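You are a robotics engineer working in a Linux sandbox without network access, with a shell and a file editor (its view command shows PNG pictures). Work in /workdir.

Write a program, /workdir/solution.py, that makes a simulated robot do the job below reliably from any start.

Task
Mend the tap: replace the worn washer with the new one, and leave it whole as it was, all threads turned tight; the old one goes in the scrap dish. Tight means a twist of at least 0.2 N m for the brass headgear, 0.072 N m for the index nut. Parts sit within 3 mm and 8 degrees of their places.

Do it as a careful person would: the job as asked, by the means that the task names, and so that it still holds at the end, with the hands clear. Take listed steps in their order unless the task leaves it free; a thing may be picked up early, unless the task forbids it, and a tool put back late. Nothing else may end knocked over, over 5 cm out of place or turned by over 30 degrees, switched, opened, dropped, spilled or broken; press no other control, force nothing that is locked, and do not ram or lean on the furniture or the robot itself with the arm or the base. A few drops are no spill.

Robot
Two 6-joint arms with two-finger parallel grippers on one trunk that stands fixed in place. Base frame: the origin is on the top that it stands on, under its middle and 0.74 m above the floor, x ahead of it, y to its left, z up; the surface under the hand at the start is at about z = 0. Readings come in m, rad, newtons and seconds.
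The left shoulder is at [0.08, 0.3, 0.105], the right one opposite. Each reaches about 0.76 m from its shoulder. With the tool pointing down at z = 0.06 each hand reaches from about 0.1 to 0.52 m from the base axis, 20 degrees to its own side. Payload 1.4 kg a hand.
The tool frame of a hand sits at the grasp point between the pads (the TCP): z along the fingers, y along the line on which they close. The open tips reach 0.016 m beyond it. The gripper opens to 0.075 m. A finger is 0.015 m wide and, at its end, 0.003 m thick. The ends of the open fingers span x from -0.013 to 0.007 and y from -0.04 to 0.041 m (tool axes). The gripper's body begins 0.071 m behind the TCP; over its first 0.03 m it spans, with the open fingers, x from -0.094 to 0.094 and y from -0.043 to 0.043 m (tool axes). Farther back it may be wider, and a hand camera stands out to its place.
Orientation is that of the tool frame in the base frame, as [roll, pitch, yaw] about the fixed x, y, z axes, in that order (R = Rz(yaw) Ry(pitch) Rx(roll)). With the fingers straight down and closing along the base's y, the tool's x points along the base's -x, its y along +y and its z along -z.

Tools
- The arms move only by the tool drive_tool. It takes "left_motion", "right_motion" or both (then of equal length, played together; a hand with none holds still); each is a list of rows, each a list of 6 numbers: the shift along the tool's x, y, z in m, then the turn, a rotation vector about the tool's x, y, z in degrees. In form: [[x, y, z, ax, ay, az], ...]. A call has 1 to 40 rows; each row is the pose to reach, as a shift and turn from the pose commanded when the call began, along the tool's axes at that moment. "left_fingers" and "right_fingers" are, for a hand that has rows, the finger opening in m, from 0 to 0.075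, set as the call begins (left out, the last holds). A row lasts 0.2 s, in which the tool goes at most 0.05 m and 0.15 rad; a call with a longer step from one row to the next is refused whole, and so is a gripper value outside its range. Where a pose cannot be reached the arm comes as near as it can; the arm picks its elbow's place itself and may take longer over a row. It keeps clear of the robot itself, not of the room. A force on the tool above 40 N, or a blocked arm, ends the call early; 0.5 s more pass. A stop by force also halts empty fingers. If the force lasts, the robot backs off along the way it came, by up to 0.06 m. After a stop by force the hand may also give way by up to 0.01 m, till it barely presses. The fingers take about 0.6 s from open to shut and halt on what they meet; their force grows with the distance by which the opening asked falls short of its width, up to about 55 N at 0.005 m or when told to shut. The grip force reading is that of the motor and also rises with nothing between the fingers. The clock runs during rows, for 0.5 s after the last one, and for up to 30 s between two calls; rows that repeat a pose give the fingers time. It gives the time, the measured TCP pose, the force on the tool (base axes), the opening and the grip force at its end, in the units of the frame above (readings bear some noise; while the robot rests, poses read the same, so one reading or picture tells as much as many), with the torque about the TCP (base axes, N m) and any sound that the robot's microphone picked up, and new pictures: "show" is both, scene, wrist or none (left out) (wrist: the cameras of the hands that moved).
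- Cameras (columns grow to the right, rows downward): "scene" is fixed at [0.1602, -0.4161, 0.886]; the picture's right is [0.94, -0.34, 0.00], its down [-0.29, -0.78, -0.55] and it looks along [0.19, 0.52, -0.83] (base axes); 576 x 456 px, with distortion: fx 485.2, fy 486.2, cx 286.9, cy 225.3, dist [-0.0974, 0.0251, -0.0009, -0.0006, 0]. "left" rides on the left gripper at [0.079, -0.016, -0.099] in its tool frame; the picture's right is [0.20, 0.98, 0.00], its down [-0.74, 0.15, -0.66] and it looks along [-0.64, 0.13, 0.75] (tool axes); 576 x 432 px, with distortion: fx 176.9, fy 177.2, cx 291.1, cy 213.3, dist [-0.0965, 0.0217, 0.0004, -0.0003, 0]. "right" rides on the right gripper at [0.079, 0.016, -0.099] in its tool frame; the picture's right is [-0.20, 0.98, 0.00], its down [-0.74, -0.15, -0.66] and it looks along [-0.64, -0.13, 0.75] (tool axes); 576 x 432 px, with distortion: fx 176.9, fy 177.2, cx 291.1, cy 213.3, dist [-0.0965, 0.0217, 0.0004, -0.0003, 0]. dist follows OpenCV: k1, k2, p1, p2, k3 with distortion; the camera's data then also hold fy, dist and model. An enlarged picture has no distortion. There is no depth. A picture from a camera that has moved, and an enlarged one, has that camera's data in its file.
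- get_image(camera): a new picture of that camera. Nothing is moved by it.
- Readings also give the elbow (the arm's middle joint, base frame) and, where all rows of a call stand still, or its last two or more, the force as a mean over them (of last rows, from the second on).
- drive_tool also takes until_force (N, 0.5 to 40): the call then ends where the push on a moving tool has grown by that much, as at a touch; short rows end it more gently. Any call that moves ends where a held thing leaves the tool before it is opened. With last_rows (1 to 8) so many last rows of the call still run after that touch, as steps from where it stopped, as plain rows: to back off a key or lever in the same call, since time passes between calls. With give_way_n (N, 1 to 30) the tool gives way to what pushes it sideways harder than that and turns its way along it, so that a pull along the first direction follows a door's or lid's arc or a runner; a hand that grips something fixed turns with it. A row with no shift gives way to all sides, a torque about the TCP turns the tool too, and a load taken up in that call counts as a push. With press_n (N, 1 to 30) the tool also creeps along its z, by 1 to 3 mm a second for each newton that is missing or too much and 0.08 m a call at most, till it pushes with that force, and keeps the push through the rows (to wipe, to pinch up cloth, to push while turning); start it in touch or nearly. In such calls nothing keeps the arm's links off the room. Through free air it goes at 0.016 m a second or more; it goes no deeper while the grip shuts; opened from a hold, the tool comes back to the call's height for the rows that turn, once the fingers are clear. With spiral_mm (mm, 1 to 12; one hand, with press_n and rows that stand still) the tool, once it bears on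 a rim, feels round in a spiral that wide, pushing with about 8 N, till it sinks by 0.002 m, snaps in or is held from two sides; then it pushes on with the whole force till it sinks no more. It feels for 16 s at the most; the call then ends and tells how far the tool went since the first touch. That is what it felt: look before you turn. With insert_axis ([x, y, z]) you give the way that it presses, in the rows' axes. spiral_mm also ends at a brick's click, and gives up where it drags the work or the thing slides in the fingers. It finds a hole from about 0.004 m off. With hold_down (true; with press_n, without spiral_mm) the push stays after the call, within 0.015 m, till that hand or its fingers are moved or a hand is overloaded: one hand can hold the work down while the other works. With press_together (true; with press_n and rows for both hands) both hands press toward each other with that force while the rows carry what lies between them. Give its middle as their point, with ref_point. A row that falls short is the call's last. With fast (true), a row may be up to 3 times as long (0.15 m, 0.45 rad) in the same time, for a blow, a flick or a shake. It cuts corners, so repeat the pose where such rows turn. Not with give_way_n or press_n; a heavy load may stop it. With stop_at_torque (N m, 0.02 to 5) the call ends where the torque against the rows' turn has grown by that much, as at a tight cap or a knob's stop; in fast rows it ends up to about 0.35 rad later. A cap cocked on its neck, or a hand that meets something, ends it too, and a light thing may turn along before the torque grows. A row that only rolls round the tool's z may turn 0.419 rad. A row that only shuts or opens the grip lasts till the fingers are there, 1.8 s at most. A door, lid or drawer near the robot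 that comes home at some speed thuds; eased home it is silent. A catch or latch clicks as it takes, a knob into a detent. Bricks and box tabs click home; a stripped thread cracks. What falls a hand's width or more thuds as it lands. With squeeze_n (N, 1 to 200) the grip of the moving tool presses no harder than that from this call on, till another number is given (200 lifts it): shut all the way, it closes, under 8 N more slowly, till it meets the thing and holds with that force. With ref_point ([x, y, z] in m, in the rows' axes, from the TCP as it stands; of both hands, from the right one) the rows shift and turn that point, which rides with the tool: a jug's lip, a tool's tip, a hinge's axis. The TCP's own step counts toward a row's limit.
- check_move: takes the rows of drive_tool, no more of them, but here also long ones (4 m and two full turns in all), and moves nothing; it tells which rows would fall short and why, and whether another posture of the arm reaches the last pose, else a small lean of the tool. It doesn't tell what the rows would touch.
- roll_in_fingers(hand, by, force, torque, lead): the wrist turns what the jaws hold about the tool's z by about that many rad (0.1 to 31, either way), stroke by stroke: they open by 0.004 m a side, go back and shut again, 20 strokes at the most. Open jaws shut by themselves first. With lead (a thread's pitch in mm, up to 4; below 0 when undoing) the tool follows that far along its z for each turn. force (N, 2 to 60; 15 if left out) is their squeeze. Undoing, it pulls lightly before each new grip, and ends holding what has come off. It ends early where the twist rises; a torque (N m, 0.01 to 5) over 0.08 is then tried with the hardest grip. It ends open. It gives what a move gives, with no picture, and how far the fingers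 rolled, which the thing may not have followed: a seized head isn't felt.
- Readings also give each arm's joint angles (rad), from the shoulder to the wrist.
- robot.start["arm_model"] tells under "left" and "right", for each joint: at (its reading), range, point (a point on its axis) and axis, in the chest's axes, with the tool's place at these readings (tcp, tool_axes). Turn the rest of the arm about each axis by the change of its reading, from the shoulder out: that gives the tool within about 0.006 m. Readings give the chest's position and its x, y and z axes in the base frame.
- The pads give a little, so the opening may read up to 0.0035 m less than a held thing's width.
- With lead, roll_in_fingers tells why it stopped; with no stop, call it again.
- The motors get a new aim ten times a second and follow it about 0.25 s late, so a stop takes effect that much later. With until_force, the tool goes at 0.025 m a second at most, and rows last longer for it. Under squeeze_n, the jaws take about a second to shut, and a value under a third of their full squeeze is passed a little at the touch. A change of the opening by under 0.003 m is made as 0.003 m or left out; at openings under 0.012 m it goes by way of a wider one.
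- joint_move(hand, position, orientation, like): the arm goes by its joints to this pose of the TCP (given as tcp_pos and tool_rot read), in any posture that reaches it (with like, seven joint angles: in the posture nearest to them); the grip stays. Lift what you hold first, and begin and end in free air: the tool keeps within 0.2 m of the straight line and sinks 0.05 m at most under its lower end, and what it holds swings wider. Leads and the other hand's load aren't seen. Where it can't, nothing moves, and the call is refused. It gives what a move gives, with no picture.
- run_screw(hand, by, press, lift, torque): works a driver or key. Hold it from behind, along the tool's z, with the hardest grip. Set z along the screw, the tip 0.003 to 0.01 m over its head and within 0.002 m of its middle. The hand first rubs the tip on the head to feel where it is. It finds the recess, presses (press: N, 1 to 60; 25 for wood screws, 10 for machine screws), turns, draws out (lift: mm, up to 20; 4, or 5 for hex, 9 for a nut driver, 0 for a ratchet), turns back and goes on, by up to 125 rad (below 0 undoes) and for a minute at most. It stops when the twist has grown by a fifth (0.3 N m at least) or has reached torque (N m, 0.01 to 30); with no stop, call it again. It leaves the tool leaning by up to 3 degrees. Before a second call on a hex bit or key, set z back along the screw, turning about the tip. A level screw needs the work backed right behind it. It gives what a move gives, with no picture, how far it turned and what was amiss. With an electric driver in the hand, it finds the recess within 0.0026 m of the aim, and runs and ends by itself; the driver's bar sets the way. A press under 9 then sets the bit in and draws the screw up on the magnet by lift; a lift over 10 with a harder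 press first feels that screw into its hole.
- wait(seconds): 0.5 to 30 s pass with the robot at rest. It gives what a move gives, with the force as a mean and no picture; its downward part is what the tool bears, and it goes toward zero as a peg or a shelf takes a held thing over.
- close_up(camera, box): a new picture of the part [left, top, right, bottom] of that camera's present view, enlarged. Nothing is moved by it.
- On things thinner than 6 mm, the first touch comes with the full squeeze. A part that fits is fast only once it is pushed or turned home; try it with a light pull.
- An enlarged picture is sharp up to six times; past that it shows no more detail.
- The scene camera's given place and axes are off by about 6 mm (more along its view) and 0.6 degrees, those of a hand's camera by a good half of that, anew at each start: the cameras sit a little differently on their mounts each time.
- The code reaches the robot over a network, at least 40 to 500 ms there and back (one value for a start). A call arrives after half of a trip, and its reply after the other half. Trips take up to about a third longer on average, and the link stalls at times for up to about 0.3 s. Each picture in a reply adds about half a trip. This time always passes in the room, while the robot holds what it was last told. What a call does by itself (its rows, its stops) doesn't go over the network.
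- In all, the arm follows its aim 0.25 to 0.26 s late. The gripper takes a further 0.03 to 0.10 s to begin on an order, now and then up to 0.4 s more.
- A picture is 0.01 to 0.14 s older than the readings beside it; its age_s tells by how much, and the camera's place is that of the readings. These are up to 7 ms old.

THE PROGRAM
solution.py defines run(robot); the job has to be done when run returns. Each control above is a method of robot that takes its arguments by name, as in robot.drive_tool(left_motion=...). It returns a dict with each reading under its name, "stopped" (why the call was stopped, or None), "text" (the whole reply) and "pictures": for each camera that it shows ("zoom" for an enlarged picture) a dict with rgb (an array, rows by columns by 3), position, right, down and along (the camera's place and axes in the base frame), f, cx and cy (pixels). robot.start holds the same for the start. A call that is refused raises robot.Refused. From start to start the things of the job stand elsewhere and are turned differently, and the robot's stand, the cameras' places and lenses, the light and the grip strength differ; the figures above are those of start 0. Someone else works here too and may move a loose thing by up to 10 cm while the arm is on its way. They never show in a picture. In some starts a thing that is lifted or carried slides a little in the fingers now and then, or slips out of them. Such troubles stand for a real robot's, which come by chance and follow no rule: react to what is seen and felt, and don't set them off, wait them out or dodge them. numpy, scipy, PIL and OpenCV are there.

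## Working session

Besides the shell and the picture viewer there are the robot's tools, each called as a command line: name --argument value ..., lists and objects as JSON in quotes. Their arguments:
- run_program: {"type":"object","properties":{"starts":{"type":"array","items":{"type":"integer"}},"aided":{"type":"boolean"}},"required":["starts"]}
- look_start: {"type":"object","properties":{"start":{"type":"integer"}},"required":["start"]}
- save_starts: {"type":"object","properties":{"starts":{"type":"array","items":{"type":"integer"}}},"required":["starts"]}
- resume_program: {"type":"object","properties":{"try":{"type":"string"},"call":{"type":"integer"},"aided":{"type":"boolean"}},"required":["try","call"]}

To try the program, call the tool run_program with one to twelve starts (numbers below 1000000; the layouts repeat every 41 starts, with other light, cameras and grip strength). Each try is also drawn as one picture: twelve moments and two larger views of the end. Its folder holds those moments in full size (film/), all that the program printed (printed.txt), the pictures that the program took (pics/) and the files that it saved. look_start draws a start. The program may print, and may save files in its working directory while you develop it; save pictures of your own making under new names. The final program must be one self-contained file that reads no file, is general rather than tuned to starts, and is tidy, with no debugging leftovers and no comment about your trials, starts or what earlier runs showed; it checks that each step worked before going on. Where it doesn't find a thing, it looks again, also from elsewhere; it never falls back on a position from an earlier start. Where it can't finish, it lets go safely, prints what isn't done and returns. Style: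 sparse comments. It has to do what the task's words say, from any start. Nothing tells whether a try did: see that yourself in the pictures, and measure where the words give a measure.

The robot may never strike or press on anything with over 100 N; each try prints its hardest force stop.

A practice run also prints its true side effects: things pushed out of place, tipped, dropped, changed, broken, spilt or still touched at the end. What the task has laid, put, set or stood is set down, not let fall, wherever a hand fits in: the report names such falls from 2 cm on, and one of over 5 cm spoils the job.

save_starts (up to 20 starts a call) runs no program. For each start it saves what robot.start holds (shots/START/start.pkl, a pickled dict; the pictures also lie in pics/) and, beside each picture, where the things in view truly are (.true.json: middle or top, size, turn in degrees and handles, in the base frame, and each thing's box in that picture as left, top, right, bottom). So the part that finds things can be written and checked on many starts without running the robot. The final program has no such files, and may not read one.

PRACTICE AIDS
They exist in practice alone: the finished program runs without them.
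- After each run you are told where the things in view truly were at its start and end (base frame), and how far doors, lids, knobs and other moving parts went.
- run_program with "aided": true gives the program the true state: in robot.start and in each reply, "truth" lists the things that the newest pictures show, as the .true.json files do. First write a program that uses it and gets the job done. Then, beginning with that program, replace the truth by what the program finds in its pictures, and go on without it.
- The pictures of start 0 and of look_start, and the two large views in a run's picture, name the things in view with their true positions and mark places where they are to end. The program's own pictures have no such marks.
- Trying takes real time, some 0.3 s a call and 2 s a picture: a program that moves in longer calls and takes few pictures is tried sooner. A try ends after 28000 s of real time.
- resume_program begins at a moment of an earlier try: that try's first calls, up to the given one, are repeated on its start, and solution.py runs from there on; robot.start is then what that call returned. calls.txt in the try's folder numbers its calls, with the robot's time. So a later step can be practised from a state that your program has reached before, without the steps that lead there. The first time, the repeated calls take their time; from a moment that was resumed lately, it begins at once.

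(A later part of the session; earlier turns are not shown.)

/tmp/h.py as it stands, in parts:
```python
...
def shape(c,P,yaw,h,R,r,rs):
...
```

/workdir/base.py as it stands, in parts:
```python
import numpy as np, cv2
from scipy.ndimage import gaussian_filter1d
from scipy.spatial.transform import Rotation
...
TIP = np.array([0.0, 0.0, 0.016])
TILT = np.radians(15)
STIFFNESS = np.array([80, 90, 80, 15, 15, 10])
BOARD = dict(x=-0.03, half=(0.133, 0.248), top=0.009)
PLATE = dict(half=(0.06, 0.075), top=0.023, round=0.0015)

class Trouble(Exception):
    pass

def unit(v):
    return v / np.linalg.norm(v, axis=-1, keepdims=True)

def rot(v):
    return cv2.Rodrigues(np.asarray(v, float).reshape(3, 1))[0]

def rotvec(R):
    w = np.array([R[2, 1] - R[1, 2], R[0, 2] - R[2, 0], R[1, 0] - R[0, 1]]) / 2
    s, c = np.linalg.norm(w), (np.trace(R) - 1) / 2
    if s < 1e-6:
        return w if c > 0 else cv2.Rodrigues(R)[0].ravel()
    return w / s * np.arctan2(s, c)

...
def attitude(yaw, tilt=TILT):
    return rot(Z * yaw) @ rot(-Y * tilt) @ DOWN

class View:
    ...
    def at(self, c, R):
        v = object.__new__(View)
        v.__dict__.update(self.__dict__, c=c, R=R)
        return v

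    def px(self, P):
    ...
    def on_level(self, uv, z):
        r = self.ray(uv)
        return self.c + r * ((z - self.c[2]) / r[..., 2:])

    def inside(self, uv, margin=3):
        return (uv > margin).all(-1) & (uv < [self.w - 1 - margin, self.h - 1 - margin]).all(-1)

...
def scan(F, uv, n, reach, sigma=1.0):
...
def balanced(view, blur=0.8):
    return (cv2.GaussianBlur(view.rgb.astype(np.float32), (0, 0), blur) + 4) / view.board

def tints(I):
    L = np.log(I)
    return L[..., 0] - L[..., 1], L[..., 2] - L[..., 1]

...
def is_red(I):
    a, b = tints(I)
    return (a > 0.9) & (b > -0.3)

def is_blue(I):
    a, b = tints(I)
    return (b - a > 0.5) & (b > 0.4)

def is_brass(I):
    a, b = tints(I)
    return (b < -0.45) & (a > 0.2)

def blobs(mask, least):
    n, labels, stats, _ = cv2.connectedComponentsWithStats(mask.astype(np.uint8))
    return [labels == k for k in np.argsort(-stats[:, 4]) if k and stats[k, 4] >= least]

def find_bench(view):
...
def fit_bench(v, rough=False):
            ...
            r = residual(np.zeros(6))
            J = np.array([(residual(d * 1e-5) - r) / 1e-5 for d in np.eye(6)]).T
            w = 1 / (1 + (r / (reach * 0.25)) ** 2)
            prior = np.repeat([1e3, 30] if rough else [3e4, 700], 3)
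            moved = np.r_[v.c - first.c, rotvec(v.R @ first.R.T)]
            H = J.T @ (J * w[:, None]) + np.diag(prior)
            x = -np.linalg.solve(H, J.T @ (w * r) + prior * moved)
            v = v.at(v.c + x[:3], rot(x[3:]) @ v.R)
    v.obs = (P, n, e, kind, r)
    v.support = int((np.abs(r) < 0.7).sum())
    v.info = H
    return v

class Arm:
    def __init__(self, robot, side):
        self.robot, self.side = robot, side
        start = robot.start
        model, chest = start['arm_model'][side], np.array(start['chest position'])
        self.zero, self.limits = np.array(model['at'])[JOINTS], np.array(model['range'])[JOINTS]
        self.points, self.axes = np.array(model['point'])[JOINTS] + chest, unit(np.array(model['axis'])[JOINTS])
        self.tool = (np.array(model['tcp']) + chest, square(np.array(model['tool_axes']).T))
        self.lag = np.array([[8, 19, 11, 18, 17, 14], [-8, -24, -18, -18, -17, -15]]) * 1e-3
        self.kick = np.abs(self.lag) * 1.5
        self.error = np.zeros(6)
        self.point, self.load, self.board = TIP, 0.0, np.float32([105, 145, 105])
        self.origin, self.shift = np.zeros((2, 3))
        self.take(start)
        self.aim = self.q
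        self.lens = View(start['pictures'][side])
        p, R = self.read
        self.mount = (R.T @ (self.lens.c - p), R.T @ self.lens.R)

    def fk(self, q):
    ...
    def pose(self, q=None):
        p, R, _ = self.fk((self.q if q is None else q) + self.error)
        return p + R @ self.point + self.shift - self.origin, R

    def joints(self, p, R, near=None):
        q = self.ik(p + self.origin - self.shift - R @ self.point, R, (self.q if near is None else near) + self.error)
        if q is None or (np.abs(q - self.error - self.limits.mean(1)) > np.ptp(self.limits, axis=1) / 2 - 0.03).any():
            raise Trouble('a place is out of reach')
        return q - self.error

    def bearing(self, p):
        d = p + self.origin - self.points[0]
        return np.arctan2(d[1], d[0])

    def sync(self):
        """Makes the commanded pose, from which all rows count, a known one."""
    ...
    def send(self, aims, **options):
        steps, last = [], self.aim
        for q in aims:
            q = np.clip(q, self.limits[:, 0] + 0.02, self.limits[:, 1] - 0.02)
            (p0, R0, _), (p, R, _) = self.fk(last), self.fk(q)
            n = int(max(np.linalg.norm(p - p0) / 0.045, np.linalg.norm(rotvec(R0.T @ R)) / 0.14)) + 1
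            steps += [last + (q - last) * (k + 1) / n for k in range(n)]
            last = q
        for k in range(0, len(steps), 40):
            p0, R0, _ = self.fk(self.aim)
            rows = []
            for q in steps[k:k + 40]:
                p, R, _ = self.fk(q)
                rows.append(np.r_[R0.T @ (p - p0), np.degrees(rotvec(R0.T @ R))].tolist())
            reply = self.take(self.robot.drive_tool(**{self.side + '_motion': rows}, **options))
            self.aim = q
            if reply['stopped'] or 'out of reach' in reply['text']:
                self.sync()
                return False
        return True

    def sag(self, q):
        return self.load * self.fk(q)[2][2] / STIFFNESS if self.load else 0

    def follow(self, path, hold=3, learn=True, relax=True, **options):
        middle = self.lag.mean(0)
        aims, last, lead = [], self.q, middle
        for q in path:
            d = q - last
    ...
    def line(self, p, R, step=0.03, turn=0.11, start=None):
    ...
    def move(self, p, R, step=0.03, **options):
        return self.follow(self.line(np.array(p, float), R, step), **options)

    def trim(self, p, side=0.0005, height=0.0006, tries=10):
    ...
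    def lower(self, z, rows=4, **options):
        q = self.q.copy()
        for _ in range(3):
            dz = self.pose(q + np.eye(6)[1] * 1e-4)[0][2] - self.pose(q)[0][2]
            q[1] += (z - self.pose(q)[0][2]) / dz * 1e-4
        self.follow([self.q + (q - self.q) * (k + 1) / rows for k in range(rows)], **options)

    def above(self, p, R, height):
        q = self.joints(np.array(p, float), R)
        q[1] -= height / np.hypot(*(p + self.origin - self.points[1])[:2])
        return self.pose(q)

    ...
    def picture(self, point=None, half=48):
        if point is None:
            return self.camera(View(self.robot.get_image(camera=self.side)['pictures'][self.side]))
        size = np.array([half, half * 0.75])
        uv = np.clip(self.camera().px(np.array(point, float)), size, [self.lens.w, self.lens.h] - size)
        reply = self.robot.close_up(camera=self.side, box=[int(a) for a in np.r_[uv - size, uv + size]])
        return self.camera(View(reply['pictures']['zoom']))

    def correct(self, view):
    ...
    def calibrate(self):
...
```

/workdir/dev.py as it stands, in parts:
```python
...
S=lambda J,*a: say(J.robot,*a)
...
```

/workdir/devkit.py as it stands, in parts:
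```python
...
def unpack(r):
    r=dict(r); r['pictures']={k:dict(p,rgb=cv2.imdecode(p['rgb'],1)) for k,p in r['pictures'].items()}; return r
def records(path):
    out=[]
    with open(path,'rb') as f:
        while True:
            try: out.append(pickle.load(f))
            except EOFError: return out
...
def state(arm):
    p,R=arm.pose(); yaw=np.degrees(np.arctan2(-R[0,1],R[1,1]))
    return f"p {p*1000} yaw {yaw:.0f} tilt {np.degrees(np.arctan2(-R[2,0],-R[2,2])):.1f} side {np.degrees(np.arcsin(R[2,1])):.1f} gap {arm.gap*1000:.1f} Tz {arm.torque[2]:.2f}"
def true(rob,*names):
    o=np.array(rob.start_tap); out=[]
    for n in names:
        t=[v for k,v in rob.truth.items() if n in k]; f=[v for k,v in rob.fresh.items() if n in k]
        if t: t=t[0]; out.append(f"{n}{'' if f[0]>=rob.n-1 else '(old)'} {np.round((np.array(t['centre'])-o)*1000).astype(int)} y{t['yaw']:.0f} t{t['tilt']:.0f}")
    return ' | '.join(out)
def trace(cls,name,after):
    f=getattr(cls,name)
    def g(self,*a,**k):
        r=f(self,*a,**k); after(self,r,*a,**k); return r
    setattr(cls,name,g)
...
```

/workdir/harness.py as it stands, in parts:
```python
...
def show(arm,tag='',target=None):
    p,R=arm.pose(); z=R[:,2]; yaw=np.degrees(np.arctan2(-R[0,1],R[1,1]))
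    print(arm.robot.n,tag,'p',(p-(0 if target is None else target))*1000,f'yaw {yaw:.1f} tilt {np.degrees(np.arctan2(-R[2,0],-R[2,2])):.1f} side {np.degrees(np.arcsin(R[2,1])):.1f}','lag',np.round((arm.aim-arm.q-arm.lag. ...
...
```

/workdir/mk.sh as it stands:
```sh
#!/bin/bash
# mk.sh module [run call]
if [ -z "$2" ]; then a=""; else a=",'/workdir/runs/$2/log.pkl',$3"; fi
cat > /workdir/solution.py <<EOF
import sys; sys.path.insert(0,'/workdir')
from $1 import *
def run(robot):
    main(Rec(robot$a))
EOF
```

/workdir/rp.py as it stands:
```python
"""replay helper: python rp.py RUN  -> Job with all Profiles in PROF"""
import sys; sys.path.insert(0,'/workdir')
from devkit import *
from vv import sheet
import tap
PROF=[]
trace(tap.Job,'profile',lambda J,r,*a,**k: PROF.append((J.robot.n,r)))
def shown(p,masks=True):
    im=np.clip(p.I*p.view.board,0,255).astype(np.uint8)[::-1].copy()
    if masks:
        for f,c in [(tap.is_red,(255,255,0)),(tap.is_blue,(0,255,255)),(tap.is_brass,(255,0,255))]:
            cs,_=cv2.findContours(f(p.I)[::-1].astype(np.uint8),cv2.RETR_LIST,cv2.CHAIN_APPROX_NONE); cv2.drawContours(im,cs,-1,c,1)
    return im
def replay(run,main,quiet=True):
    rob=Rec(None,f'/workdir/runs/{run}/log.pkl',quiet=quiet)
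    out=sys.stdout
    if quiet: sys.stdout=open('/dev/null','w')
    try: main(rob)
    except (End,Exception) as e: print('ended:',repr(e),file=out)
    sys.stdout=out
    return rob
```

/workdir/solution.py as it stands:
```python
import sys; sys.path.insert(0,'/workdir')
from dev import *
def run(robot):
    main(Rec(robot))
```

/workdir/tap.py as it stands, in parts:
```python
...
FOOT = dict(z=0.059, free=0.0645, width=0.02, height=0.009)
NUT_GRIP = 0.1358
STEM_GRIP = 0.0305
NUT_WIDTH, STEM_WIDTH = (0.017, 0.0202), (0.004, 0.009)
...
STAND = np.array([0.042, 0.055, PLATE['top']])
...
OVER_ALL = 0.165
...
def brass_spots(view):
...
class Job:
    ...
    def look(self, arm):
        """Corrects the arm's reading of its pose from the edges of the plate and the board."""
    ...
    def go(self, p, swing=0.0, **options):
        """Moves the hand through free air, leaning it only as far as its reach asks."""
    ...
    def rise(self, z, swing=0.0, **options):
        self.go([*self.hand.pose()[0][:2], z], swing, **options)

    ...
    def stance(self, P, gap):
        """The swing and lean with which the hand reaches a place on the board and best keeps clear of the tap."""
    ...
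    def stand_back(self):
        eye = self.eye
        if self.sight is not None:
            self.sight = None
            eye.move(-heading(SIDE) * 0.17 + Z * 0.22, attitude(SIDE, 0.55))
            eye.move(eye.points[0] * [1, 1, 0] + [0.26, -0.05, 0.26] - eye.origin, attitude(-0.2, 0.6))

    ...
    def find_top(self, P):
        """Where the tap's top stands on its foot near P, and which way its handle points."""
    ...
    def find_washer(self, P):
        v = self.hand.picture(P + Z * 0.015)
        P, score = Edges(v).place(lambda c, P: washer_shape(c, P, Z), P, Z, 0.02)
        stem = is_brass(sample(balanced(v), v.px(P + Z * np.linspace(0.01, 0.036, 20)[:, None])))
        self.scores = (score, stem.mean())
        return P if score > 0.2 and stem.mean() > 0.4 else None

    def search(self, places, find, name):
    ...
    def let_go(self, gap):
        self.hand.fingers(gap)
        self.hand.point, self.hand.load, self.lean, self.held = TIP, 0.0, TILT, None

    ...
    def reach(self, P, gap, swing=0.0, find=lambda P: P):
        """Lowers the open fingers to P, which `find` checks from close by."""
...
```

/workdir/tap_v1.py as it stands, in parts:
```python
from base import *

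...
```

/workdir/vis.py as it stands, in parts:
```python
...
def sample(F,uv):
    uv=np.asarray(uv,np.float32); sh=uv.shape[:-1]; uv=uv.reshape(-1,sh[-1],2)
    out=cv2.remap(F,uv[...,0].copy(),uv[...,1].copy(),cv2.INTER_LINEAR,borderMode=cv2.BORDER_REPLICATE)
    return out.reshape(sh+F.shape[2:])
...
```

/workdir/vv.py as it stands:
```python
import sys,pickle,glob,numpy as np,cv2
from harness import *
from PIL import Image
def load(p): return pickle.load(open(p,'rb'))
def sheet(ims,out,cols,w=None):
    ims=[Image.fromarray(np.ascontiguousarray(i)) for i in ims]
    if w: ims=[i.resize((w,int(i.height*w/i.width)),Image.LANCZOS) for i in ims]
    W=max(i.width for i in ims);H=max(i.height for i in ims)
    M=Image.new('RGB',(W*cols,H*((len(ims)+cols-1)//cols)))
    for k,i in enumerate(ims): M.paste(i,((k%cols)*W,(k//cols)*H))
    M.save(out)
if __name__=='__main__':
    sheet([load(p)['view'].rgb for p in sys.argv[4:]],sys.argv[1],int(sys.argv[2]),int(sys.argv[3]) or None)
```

```bash
cd /workdir && cp tap.py tap_v2.py && cp base.py base_v2.py && grep -n "grip new\|== scrap\|== fetch" runs/028_start2/dev.txt | cut -c1-120; cat > dev6.py <<'E'
import dev
from dev import *
def tilt(rob,n): return [v for k,v in rob.truth.items() if n in k][0]
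def views(J,P):
    for d in [(0,0),(-0.04,-0.06),(-0.05,0.06)]:
        J.go([P[0]+d[0],P[1]+d[1],OVER_ALL]); J.look(J.hand); J.hand.picture(P); S(J,'views')
def fetch_new(J):
    rob=J.robot; hand=J.hand; grip=Z*STEM_GRIP
    J.stand_back()
    def spot(view): return next((P for P in map(J.find_washer, brass_spots(view)[:4]) if P is not None), None)
    def close(P):
        P = J.find_washer(P - grip)
        return None if P is None else P + grip
    for h in (0.015,0.025,0.04,0.06,0.09,0.12,0.12):
        P = J.search([(0, -0.1), (-0.08, -0.17), (0, 0.1)], spot, 'new washer') + grip
        swing, J.lean = J.stance(P, 0.026)
        J.go(P * [1, 1, 0] + Z * 0.14, swing); J.go(P + Z * 0.04, swing)
        J.reach(P, 0.026, swing, close); J.grip('new washer', STEM_WIDTH, 25)
        J.go([0,-0.15,0.0395+h] if h>0.02 else P+Z*h)
        J.let_go(0.03); J.rise(OVER_ALL); hand.picture()
        S(J,'DROP',h,state(hand),true(rob,'new'))
        if tilt(rob,'new')['tilt']>20: break
    views(J,np.array(tilt(rob,'new')['centre'])-rob.start_tap)
    grip = Z * (NUT_GRIP - FOOT['z'])
    for h in (0.02,0.03,0.045,0.06,0.075,0.075):
        J.go(J.stand*[1,1,0]+Z*OVER_ALL); J.go(J.stand + grip + Z * 0.035, left_fingers=0.034); J.look(hand)
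        P, yaw = J.find_top(J.stand); J.stand=P
        J.reach(P + grip, 0.034); J.grip('top', NUT_WIDTH)
        J.go(STAND+grip+Z*h)
        J.let_go(0.034); J.rise(0.2); hand.picture()
        S(J,'DROP',h,state(hand),true(rob,'headgear','nut'))
        if tilt(rob,'nut')['tilt']>20: break
    views(J,np.array(tilt(rob,'handle')['centre'])-rob.start_tap)
    raise Trouble('done')
Job.fetch_new=fetch_new
E
```

```text
46:116 == scrap_worn t 266
53:137 grip new washer p [  64.8 -203.2   39.8] yaw -39 tilt 15.0 side -0.2 gap 6.7 Tz 0.00 50.2
54:139 == fetch_new t 308
71:186 == fetch_top t 0
```

```bash
cd /workdir && ./mk.sh dev6 028_start2 116
```

```text
(no output)
```

resume_program --try "028_start2" --call 116 --aided true

```text
start 2: the program ran to its end; ended at 484 s after 148 calls; force stops 0; side effects: none; picture: runs/029_start2/film.png
truly, at the start (base frame, m): new washer middle [0.439, -0.003, 0.029], turned -88.0 degrees; brass headgear middle [0.375, 0.2, 0.1], turned -90.0 degrees; chrome shroud middle [0.375, 0.2, 0.086], turned -90.0 degrees; cross handle middle [0.375, 0.2, 0.121], turned -90.0 degrees; marker ring middle [0.375, 0.2, 0.129], turned -90.0 degrees; index nut middle [0.375, 0.2, 0.139], turned -90.0 degrees; tap scrap top [0.375, 0.375, 0.013], turned -90.0 degrees; red shorts middle [0.412, -0.195, 0.033], its own corners (two of the hem, then the upper outer ends) [[0.363, -0.184, 0.001], [0.369, -0.302, 0.001], [0.478, -0.314, 0.004], [0.504, -0.166, 0.003]], the middle of its top edge [0.433, -0.271, 0.001], 18% lying open; spare tap body middle [0.358, 0.2, 0.039], turned -90.0 degrees; scrap dish middle [0.375, 0.375, 0.02], turned -90.0 degrees; tap mending board middle [0.345, 0.2, 0.005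], turned -90.0 degrees; tap leaflet middle [0.678, 0.213, 0.133], turned -82.0 degrees; teal t-shirt middle [0.419, 0.625, 0.035], its own corners (two of the hem, then the upper outer ends) [[0.338, 0.63, 0.002], [0.414, 0.648, 0.001], [0.435, 0.527, 0.001], [0.358, 0.698, 0.003]], the middle of its top edge [0.511, 0.572, 0.002], 17% lying open; tea towel middle [0.722, -0.161, 0.191], its own corners [[0.856, -0.15, 0.088], [0.611, -0.15, 0.066], [0.593, -0.172, 0.082], [0.833, -0.166, 0.065]], 10% lying open
truly, at the end (base frame, m): new washer middle [0.416, 0.03, 0.016], turned -119.0 degrees; fibre seal middle [0.375, 0.199, 0.069], turned -88.0 degrees; brass headgear middle [0.368, 0.261, 0.043], turned 114.0 degrees; chrome shroud middle [0.372, 0.263, 0.046], turned 119.0 degrees; cross handle middle [0.35, 0.251, 0.045], turned 114.0 degrees; marker ring middle [0.342, 0.246, 0.046], turned 114.0 degrees; index nut middle [0.334, 0.242, 0.047], turned 114.0 degrees; worn washer middle [0.374, 0.375, 0.033], turned -59.0 degrees; tap scrap top [0.375, 0.375, 0.013], turned -90.0 degrees; scrap dish middle [0.375, 0.375, 0.02], turned -90.0 degrees; spare tap body middle [0.358, 0.2, 0.039], turned -90.0 degrees; tap mending board middle [0.345, 0.2, 0.005], turned -90.0 degrees; red shorts middle [0.412, -0.195, 0.033], its own corners (two of the hem, then the upper outer ends) [[0.363, -0.184, 0.001], [0.369, -0.302, 0.001], [0.478, -0.314, 0.004], [0.504, -0.166, 0.003]], the middle of its top edge [0.433, -0.271, 0.001], 18% lying open; teal t-shirt middle [0.419, 0.625, 0.035], its own corners (two of the hem, then the upper outer ends) [[0.338, 0.63, 0.002], [0.414, 0.648, 0.001], [0.435, 0.527, 0.001], [0.358, 0.698, 0.003]], the middle of its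 top edge [0.511, 0.572, 0.002], 17% lying open; tap leaflet middle [0.678, 0.213, 0.133], turned -82.0 degrees
TROUBLE done
```

```bash
cd /workdir; grep -E "DROP|views|TROUBLE|END|##" runs/029_start2/dev.txt | cut -c1-220
```

```text
145 DROP 0.015 p [  69.3 -203.8  170.5] yaw -38 tilt 25.3 side -0.2 gap 29.7 Tz 0.00 new [  67 -203   29] y-88 t0
177 DROP 0.025 p [  -0.2 -151.5  165. ] yaw -38 tilt 15.5 side -0.3 gap 29.7 Tz -0.02 new [  41 -170   16] y-119 t100
180 views
183 views
186 views
207 DROP 0.02 p [ 41.5  54.3 201.1] yaw -7 tilt 15.6 side -0.0 gap 33.6 Tz -0.04 headgear [39 56 64] y-14 t0 | nut [ 39  56 103] y-11 t0
230 DROP 0.03 p [ 42.6  54.2 204.8] yaw -7 tilt 15.8 side -0.1 gap 33.8 Tz -0.04 headgear [40 55 64] y-14 t0 | nut [ 40  55 103] y-11 t0
253 DROP 0.045 p [ 40.8  52.7 201.8] yaw -7 tilt 15.6 side -0.1 gap 33.6 Tz 0.01 headgear [-7 61 43] y114 t85 | nut [-41  42  47] y114 t85
256 views
259 views
262 views
262 TROUBLE done
264 END headgear [-7 61 43] y114 t85 | handle [-25  51  45] y114 t85 | nut [-41  42  47] y114 t85 | new [  41 -170   16] y-119 t100 | worn [ -1 175  33] y-59 t0 | seal [ 0 -1 69] y-88 t0 | dish [  0 175  20] y-90 t0
```

```bash
cd /workdir && cat > pics_of.py <<'E'
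import sys; sys.path.insert(0,'/workdir')
from devkit import *
from vv import sheet
R=records(f'runs/{sys.argv[1]}/log.pkl')
ims=[list(unpack(R[int(i)][2])['pictures'].values())[-1]['rgb'] for i in sys.argv[4:]]
sheet(ims,'pics/sheet.png',int(sys.argv[2]),int(sys.argv[3]))
E
python pics_of.py 029_start2 3 480 179 180 186 255 256 262
```

```text
(no output)
```

View /workdir/pics/sheet.png

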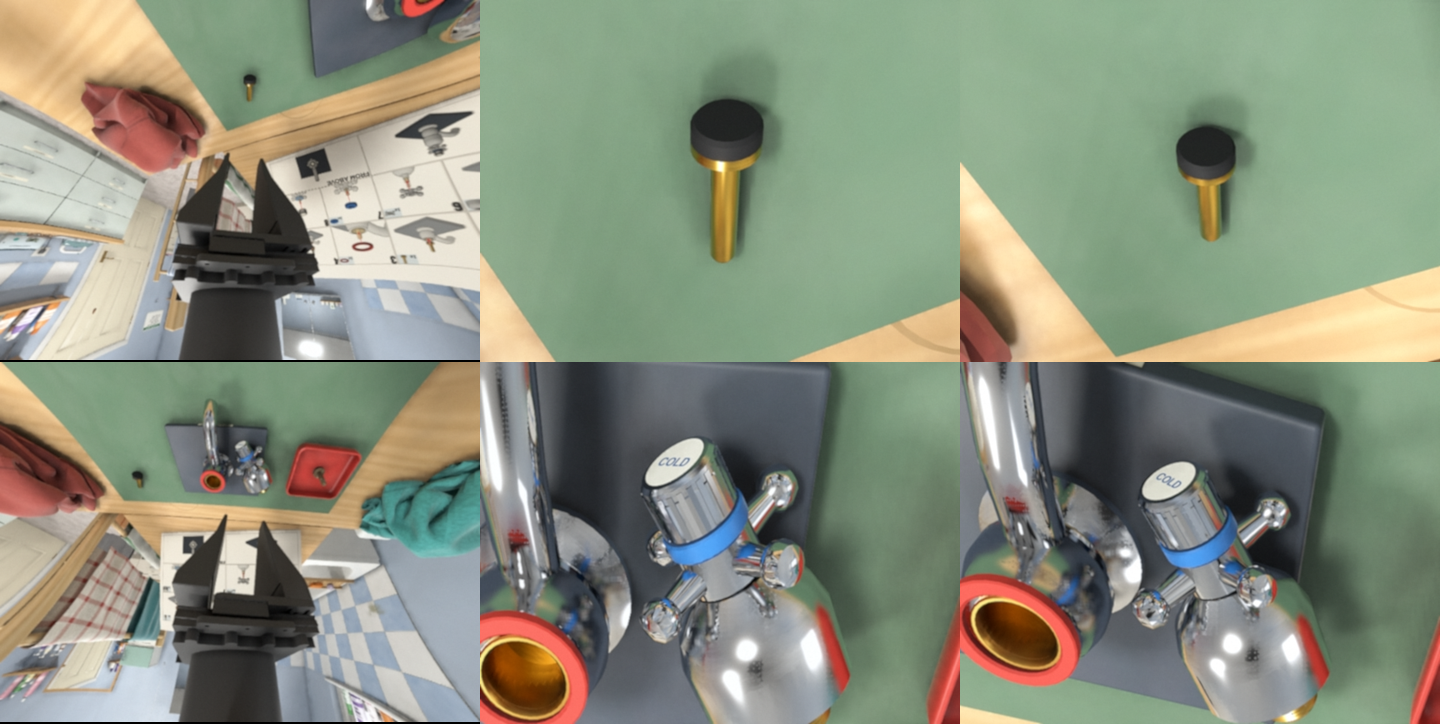

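```bash
cd /workdir && for s in 2 8 13; do grep -E "gauge|== park|== seat_washer|look" runs/028_start$s/dev.txt | cut -c1-40 | sed -n '3,9p' | tr '\n' ';'; grep "== seat_washer" runs/028_start$s/dev.txt; done; python - <<'E'
import sys; sys.path.insert(0,'/workdir')
from devkit import *
from vv import sheet
import re
ims=[]
for s in (2,8,13):
    L=open(f'runs/028_start{s}/dev.txt').read().split('\n'); R=records(f'runs/028_start{s}/log.pkl')
    g=[int(l.split()[0]) for l in L if ' gauge ' in l]; w=[int(l.split()[0]) for l in L if '== seat_washer' in l]
    p=[int(l.split()[0]) for l in L if '== park_top' in l][0]
    lk=[int(l.split()[0]) for l in L if ' look ' in l and int(l.split()[0])>p][0]
    P=lambda i: list(unpack(R[i][2])['pictures'].values())[-1]['rgb']
    ims+=[P(g[1]),P(g[2]),P(w[0]),cv2.resize(P(lk)[60:240,170:410],(576,432),interpolation=cv2.INTER_CUBIC)]
sheet(ims,'pics/sheet.png',4,380)
E
```

```text
79 gauge p [ 1.3  1.1 72.8] yaw -17 tilt;84 gauge p [-2.1  0.6 94.6] yaw -17 tilt;86 look p [41.3 52.1 94.8] yaw -7 tilt 1;96 == park_top t 0;99 look p [ 1.4  2.1 94.2] yaw -17 tilt ;106 gauge 0.37 p [-1.5  1.1 82.1] yaw -1;109 look p [ -0.6  98.7 166.9] yaw 1 til;171 == seat_washer t 0
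71 gauge p [ 0.9 -0.2 74.4] yaw -32 tilt;73 gauge p [-1.9  0.6 94.5] yaw -32 tilt;75 look p [41.1 57.6 93.1] yaw -21 tilt ;83 == park_top t 0;86 look p [ 0.6 -5.7 96.3] yaw -32 tilt ;100 gauge 0.37 p [-0.8 -0.1 84.2] yaw -3;103 look p [  1.  103.6 167.8] yaw -17 t;166 == seat_washer t 0
84 gauge p [ 1.   0.8 73.4] yaw -22 tilt;86 gauge p [-1.6  0.6 93.1] yaw -22 tilt;88 look p [38.  56.8 93.1] yaw -9 tilt 1;94 == park_top t 0;97 look p [ 3.8 -3.8 96.3] yaw -22 tilt ;106 gauge 0.37 p [ 0.2 -0.6 85.5] yaw -2;109 look p [ -2.7  99.8 167.4] yaw -1 ti;163 == seat_washer t 0
```

View /workdir/pics/sheet.png

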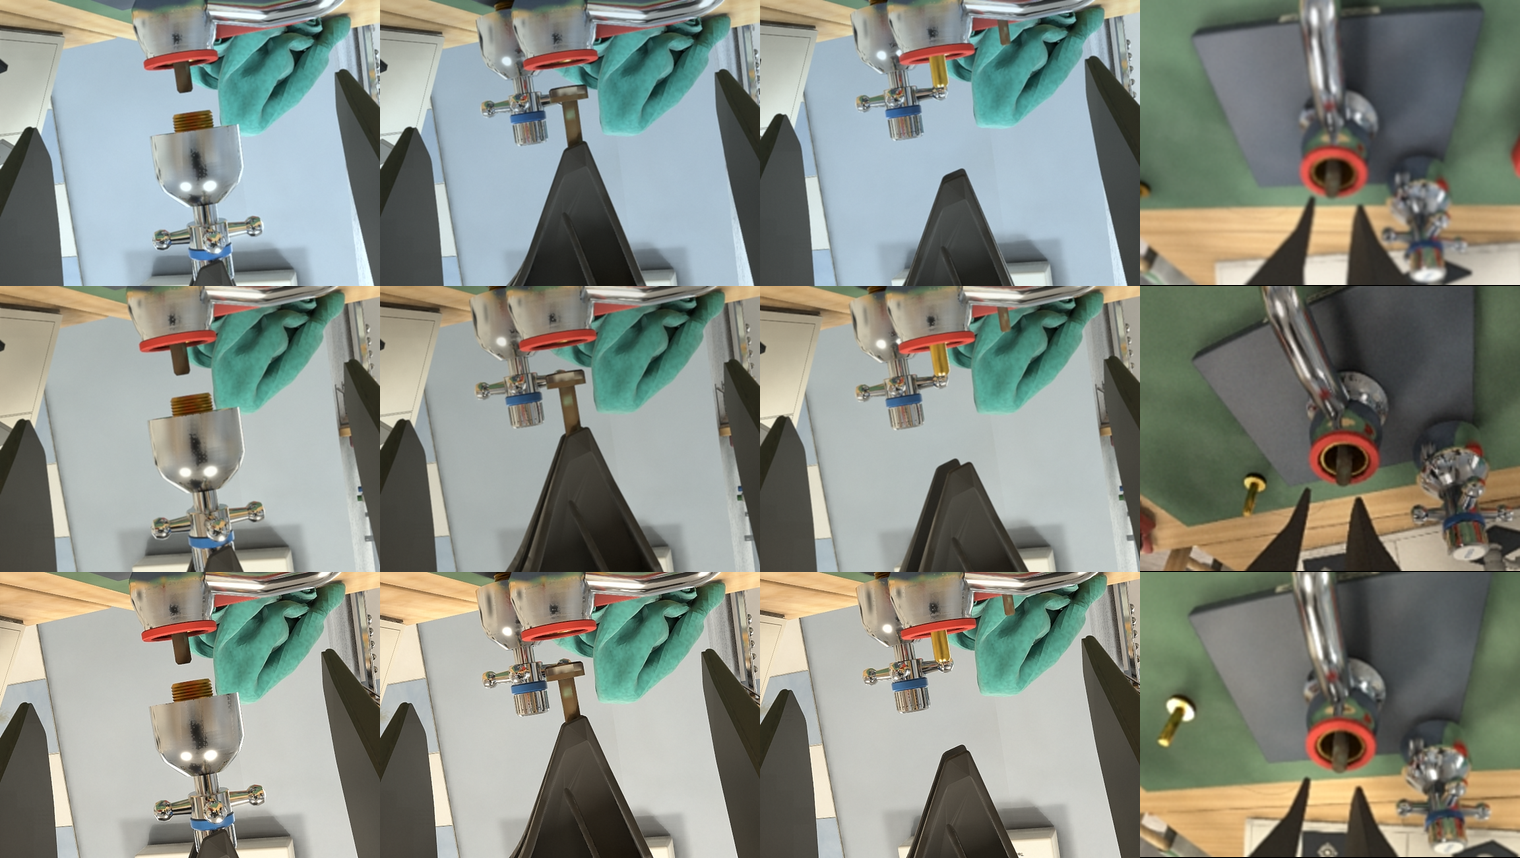

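```bash
cd /workdir && cat > t_col.py <<'E'
import sys; sys.path.insert(0,'/workdir')
from rp import *
import dev,glob
from tap import *
np.set_printoptions(precision=2,suppress=True)
LOOKS=[]
trace(tap.Job,'look',lambda J,v,arm,*a: LOOKS.append((J.robot.n,v,J.stand is not None,J.held)))
import pickle
out={}
for d in sorted(glob.glob('runs/028_*')+glob.glob('runs/026_*')):
    LOOKS.clear(); PROF.clear(); replay(d[5:],dev.main)
    v=[l for l in LOOKS if l[2]][0][1]
    I=np.median(sample(balanced(v,0.6),v.px(Z*np.linspace(0.074,0.082,8)[:,None])),0)
    p=PROF[1][1]; m=(np.abs(p.u)<0.002)[None]&((p.z>0.075)&(p.z<0.082))[:,None]; I2=np.median(p.I[m],0)
    print(d[9:],'wrist',np.array(tints(I)),I[1].round(2),' side',np.array(tints(I2)),I2[1].round(2),flush=True)
    out[d]=dict(prof=[(n,p.view) for n,p in PROF[:12]],looks=list(LOOKS))
pickle.dump(out,open('/tmp/views.pkl','wb'))
E
time python t_col.py 2>&1 | grep -v ended
```

```text
start12 wrist [ 0.27 -0.06] 0.65  side [ 0.42 -0.07] 0.52
start14 wrist [ 0.29 -0.04] 0.61  side [ 0.43 -0.07] 0.46
start16 wrist [ 0.28 -0.03] 0.57  side [ 0.38 -0.06] 0.56
start4 wrist [ 0.3  -0.03] 0.49  side [ 0.45 -0.07] 0.52
start5 wrist [ 0.27 -0.03] 0.64  side [ 0.39 -0.06] 0.49
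start9 wrist [ 0.27 -0.01] 0.61  side [ 0.39 -0.07] 0.5
start0 wrist [ 0.27 -0.02] 0.48  side [ 0.4  -0.08] 0.43
start1 wrist [ 0.33 -0.05] 0.59  side [ 0.44 -0.07] 0.42
start10 wrist [ 0.28 -0.03] 0.47  side [ 0.42 -0.07] 0.37
start11 wrist [ 0.29 -0.02] 0.48  side [ 0.42 -0.1 ] 0.36
start13 wrist [ 0.26 -0.03] 0.65  side [ 0.4  -0.08] 0.46
start15 wrist [ 0.28 -0.01] 0.54  side [ 0.38 -0.08] 0.52
start17 wrist [ 0.31 -0.06] 0.49  side [ 0.42 -0.08] 0.47
start2 wrist [ 0.31 -0.03] 0.61  side [ 0.41 -0.08] 0.52
start3 wrist [ 0.28 -0.02] 0.54  side [ 0.38 -0.09] 0.57
start6 wrist [ 0.28 -0.04] 0.58  side [ 0.4  -0.06] 0.51
start7 wrist [ 0.33 -0.06] 0.59  side [ 0.41 -0.1 ] 0.46
start8 wrist [ 0.28 -0.04] 0.57  side [ 0.4  -0.07] 0.58
real	2m19.623s
user	2m18.891s
sys	0m5.170s
```

```bash
cd /workdir && python - <<'E'
s=open('base.py').read()
s=s.replace('''class Trouble(Exception):
    pass
''','''class Trouble(Exception):
    pass

class Lost(Trouble):
    pass
''')
s=s.replace('''def blobs(mask, least):''','''def is_dull(I):
    a, b = tints(I)
    return (np.abs(a - 0.38) < 0.23) & (np.abs(b + 0.07) < 0.19) & (I[..., 1] < 0.85)

def blobs(mask, least):''')
s=s.replace('''        self.point, self.load, self.board = TIP, 0.0, np.float32([105, 145, 105])
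''','''        self.point, self.held, self.board = TIP, None, np.float32([105, 145, 105])
''')
s=s.replace('''            self.aim = q
            if reply['stopped'] or 'out of reach' in reply['text']:
                self.sync()
                return False
        return True

    def sag(self, q):
        return self.load * self.fk(q)[2][2] / STIFFNESS if self.load else 0
''','''            self.aim = q
            halted = reply['stopped'] or 'out of reach' in reply['text']
            if halted:
                self.sync()
            if self.held and self.gap < 0.003:
                raise Lost(f'the {self.held.name} slipped out of the fingers')
            if halted:
                return False
        return True

    def sag(self, q):
        return self.held.weight * self.fk(q)[2][2] / STIFFNESS if self.held else 0
''')
s=s.replace('''    v.obs = (P, n, e, kind, r)
    v.support = int((np.abs(r) < 0.7).sum())
    v.info = H
''','''    v.support = int((np.abs(r) < 0.7).sum())
''')
s=s.replace("import numpy as np, cv2\n","from collections import namedtuple\nfrom itertools import product\n\nimport cv2\nimport numpy as np\n")
open('base.py','w').write(s)
t=open('tap_v2.py').read().replace('from base import *','from base_v2 import *'); open('tap_v2.py','w').write(t)
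E
cat > tap.py <<'E'
from base import *

SEAL = dict(z=0.069, top=0.071, width=0.0365)
RING = dict(z=0.1295, width=0.0215, height=0.005)
FOOT = dict(z=0.059, free=0.0645, width=0.02, height=0.009)
DISH = dict(floor=0.013, half=0.042)
NUT_GRIP, NUT_FREE = 0.1358, 0.1413
HANDLE_GRIP = 0.121
WASHER_SEAT, WASHER_LENGTH = 0.045, 0.04
PITCH = 0.002
QUARTER = np.pi / 2
SWING = np.radians(50)
SIDE = np.radians(72)
ENTRY_YAW = np.radians(39)
STAND = np.array([0.042, 0.055, PLATE['top']])
CLEARING = np.array([-0.04, -0.16, BOARD['top']])
OVER_ALL = 0.165
LOOKOUTS = [(0, -0.1), (0, 0.1), (-0.08, -0.17), (-0.06, 0.19), (0.04, -0.2), (-0.1, 0.02), (0.07, 0)]
NUDGES = [0, 0, 0.0015, -0.0015, 0.003, -0.003]

def heading(a):
    return np.array([np.cos(a), np.sin(a), 0.0])

def wrap(a, period=2 * np.pi):
    return (a + period / 2) % period - period / 2

def off_axis(P):
    return np.hypot(P[0], P[1])

def level(P, z):
    return np.array([P[0], P[1], z], float)

def ground(P):
    on_plate = (np.abs(P[..., :2]) < PLATE['half']).all(-1)
    on_board = (np.abs(P[..., :2] - [BOARD['x'], 0]) < BOARD['half']).all(-1)
    return np.where(on_plate, PLATE['top'], on_board * BOARD['top'])

def cylinder(c, P, up, radius, low, high, arcs=()):
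    """Points and tangents of a cylinder's two sides and of the named halves of its rims, as seen from c."""
    s = unit(np.cross(up, c - P))
    f = np.cross(s, up) * np.sign((c - P) @ up)
    h = np.linspace(low, high, int((high - low) / 0.0015) + 2)[:, None]
    points, tangents = [P + h * up + s * radius, P + h * up - s * radius], [h * 0 + up] * 2
    a = np.linspace(0.1, np.pi - 0.1, int(radius / 0.0005))[:, None]
    for height, half in arcs:
        points.append(P + height * up + radius * (np.cos(a) * s + half * np.sin(a) * f))
        tangents.append(half * np.cos(a) * f - np.sin(a) * s)
    return np.concatenate(points), np.concatenate(tangents)

def washer_shape(c, P, up, length=0.039):
    disc = cylinder(c, P, up, 0.0094, 0.0005, 0.0065, [(0.0003, 1), (0.0065, -1)])
    stem = cylinder(c, P, up, 0.0038, 0.009, length, [(length, -1)] * (length > 0.038))
    return np.concatenate([disc, stem], 1)

def crown_shape(c, P, up):
    ring = cylinder(c, P, up, 0.0107, 0.068, 0.073, [(0.068, 1)])
    nut = cylinder(c, P, up, 0.0096, 0.073, 0.086, [(0.073, 1), (0.0863, -1)])
    return np.concatenate([ring, nut], 1)

def top_shape(c, P, up):
    return np.concatenate([crown_shape(c, P, up), cylinder(c, P, up, 0.0222, 0.009, 0.026, [(0.009, 1)])], 1)

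def handle_shape(c, P, yaw):
    a, points, tangents = np.linspace(0, 2 * np.pi, 20, endpoint=False)[:, None], [], []
    for k in range(4):
        arm = heading(yaw + k * QUARTER)
        ball = P + Z * 0.062 + arm * 0.0235
        s = unit(np.cross(arm, c - ball))
        t = unit(np.cross(s, c - ball))
        shaft = cylinder(c, P + Z * 0.062, arm, 0.003, 0.011, 0.017)
        points += [ball + 0.0051 * (np.cos(a) * s + np.sin(a) * t), shaft[0]]
        tangents += [np.cos(a) * t - np.sin(a) * s, shaft[1]]
    points, front = np.concatenate(points), unit(level(c - P, 0))
    shown = ((points - P) @ front > 0) | (np.abs((points - P) @ np.cross(front, Z)) > 0.012)
    return points[shown], np.concatenate(tangents)[shown]

# Lengths run along a part's axis from its foot. mark: the stretch and radius that have its colour;
# rests: where it touches the ground when it lies, and how high its axis is there.
Part = namedtuple('Part', 'name colour mark shape least rests grip gap widths squeeze weight carry')
TOP = Part('top of the tap', is_blue, (0.069, 0.072, 0.0107), top_shape, 0.12, [(0.012, 0.0185), (0.062, 0.022)],
           NUT_GRIP - FOOT['z'], 0.034, (0.017, 0.0202), 200, 2.5, 0.098)
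NEW = Part('new washer', is_brass, (0.01, 0.036, 0.0038), washer_shape, 0.18, [(0.003, 0.0098), (0.039, 0.0038)],
           0.0305, 0.026, (0.004, 0.009), 25, 0, 0.12)
WORN = NEW._replace(name='worn washer', colour=is_dull, least=0.16)

class Edges:
    def __init__(self, view, blur=1.2):
        self.view, self.I = view, balanced(view, blur)
        self.slope = [np.gradient(np.log(self.I + 0.25), axis=k) * blur for k in (1, 0)]

    def fit(self, shape, P, reach, step=1.0):
        """Slides an outline over the picture; gives the ray on which P then lies, and how well it fits."""
        v, (points, tangents) = self.view, shape
        uv = v.px(points)
        t = unit(v.px(points + tangents * 1e-4) - uv + 1e-9).astype(np.float32)
        grid = np.arange(-reach, reach + step / 2, step)
        shifts = np.stack(np.meshgrid(grid, grid), -1).reshape(-1, 1, 2)
        gx, gy = (sample(g, shifts + uv) for g in self.slope)
        across = np.linalg.norm(gx * t[:, 1:] - gy * t[:, :1], axis=2)
        along = np.linalg.norm(gx * t[:, :1] + gy * t[:, 1:], axis=2)
        score = (np.sqrt(across) - np.sqrt(along)).mean(1)
        return v.ray(v.px(P) + shifts[score.argmax(), 0]), score.max()

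    def place(self, shape, P, up, reach, normal=Z):
        """Finds where on the plane through P an outline fits best, within about `reach` metres."""
        v = self.view
        reach *= v.f[0] / np.linalg.norm(P - v.c)
        for reach, step in [(reach, max(1.5, reach / 20)), (4, 1.0), (1.5, 0.3)]:
            ray, score = self.fit(shape(v.c, P, up), P, reach, step)
            P = v.c + ray * ((P - v.c) @ normal) / (ray @ normal)
        return P, score

    def share(self, colour, P, up, low, high, radius):
        front = unit(np.cross(up, np.cross(self.view.c - P, up))) * radius
        return colour(sample(self.I, self.view.px(P + front + np.linspace(low, high, 20)[:, None] * up))).mean()

    def recognise(self, part, poses, reach):
        """Of the given poses (foot, axis), the one in which the part shows best, moved to where it shows."""
        best, found = part.least, None
        for P, up in poses:
            P, score = self.place(part.shape, P, up, reach)
            if score > best and self.share(part.colour, P, up, *part.mark) > 0.4:
                best, found = score, (P, up)
        self.best = best
        return found

def poses_on(part, view, uv):
    """The ways in which a part may stand or lie so that its mark shows at uv."""
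    mark, levels = np.mean(part.mark[:2]), [0, BOARD['top'], PLATE['top']]
    for z in levels + [SEAL['top']]:
        P = view.on_level(uv, z + mark) - Z * mark
        if z == (SEAL['top'] if off_axis(P) < 0.02 else ground(P)):
            yield P, Z
    (s0, h0), (s1, h1) = part.rests
    for a, z0, z1 in product(np.radians(np.arange(0, 360, 10)), levels, levels):
        slope = np.clip((z1 + h1 - z0 - h0) / (s1 - s0), -0.7, 0.7)
        up = heading(a) * np.sqrt(1 - slope ** 2) + Z * slope
        P = view.on_level(uv, z0 + h0 + slope * (mark - s0)) - up * mark
        if ground(P + up * s0) == z0 and ground(P + up * s1) == z1:
            yield P, up

def poses_about(part, P, up):
    if up[2] > 0.9:
        return [(P, up)]
    mark = np.mean(part.mark[:2])
    return [(P + (up - turned) * mark, turned) for turned in (rot(Z * a) @ up for a in np.radians(np.arange(-8, 8.1, 2)))]

def spots(view, colour, near):
    """Patches of a colour on or by the board, the nearest to a place first."""
    found = []
    for blob in blobs(colour(balanced(view, 0.6)), 5)[:60]:
        uv = np.argwhere(blob).mean(0)[::-1]
        P = view.on_level(uv, 0.03)
        if view.ray(uv)[2] < 0 and (np.abs(P[:2] - [BOARD['x'], 0]) < np.add(BOARD['half'], 0.07)).all():
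            found.append((off_axis(P[:2] - near[:2]) - 0.004 * np.sqrt(min(blob.sum(), 60)), *uv))
    return [np.array(spot[1:]) for spot in sorted(found)]

def locate_dish(view):
    step = 0.003
    x, y = np.arange(-0.22, 0.2, step), np.arange(-0.3, 0.36, step)
    uv = view.px(x[:, None, None] * X + y[None, :, None] * Y + Z * 0.027)
    red = np.float32(is_red(sample(balanced(view), uv)) & view.inside(uv))
    radius = np.hypot(*np.mgrid[-28:29, -28:29]) * step
    pattern = np.where(radius < 0.048, 1, -1.0 * (radius > 0.06) * (radius < 0.084))
    score = cv2.filter2D(red, -1, np.float32(pattern), borderType=cv2.BORDER_CONSTANT) / (pattern > 0).sum()
    i, j = np.nonzero(blobs(score > score.max() - 0.05, 1)[0])
    return np.array([x[i].mean(), y[j].mean(), DISH['floor']]) if score.max() > 0.6 else None

def hand_points(gap):
    """Points on the fingers, and on housing, camera and wrist, in the tool's axes from the fingertips."""
    finger = [[sx * (0.0055 + 0.42 * d), sy * (gap / 2 + 0.003 + 0.33 * d), -d]
              for d, sx, sy in product(np.arange(0, 0.088, 0.011), (-1, 0, 1), (-1, -0.5, 0, 0.5, 1))]
    housing = product(np.linspace(-0.04, 0.04, 5), np.linspace(-0.043, 0.043, 5), np.arange(-0.22, -0.08, 0.022))
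    camera = [(x, y, z) for x, z in [(0.063, -0.129), (0.095, -0.101), (0.109, -0.118)] for y in (-0.04, -0.016, 0.008)]
    return np.array(finger), np.array([*housing, *camera])

class Profile:
    """An upright, metric picture of the plane through the tap's axis."""
    step = 2e-4

    def __init__(self, view):
        self.view = view
        self.towards = unit(level(-view.c, 0))
        self.across = np.cross(self.towards, Z)
        self.u, self.z = np.arange(-0.05, 0.05, self.step), np.arange(0.04, 0.185, self.step)
        uv = view.px(self.point(self.u[None, :, None], self.z[:, None, None]))
        self.I = np.where(view.inside(uv, 0)[..., None], sample(balanced(view), uv), np.float32(1))

    def point(self, u, z):
        return u * self.across + z * Z

    def match(self, mask, width, height):
        w, h = (int(a / self.step / 2) * 2 + 1 for a in (width, height))
        pattern = np.pad(np.ones((h, w), np.float32), 8, constant_values=-1)
        score = cv2.filter2D(np.float32(mask), -1, pattern / (w * h), borderType=cv2.BORDER_CONSTANT)
        i, j = np.nonzero(blobs(score > score.max() - 0.01, 1)[0])
        return self.point(self.u[j].mean(), self.z[i].mean()), score.max()

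    def ring(self):
        P, score = self.match(is_blue(self.I), RING['width'], RING['height'])
        return P + (self.view.c - P) * 0.0085 / off_axis(self.view.c) * Z if score > 0.35 else None

    def foot(self):
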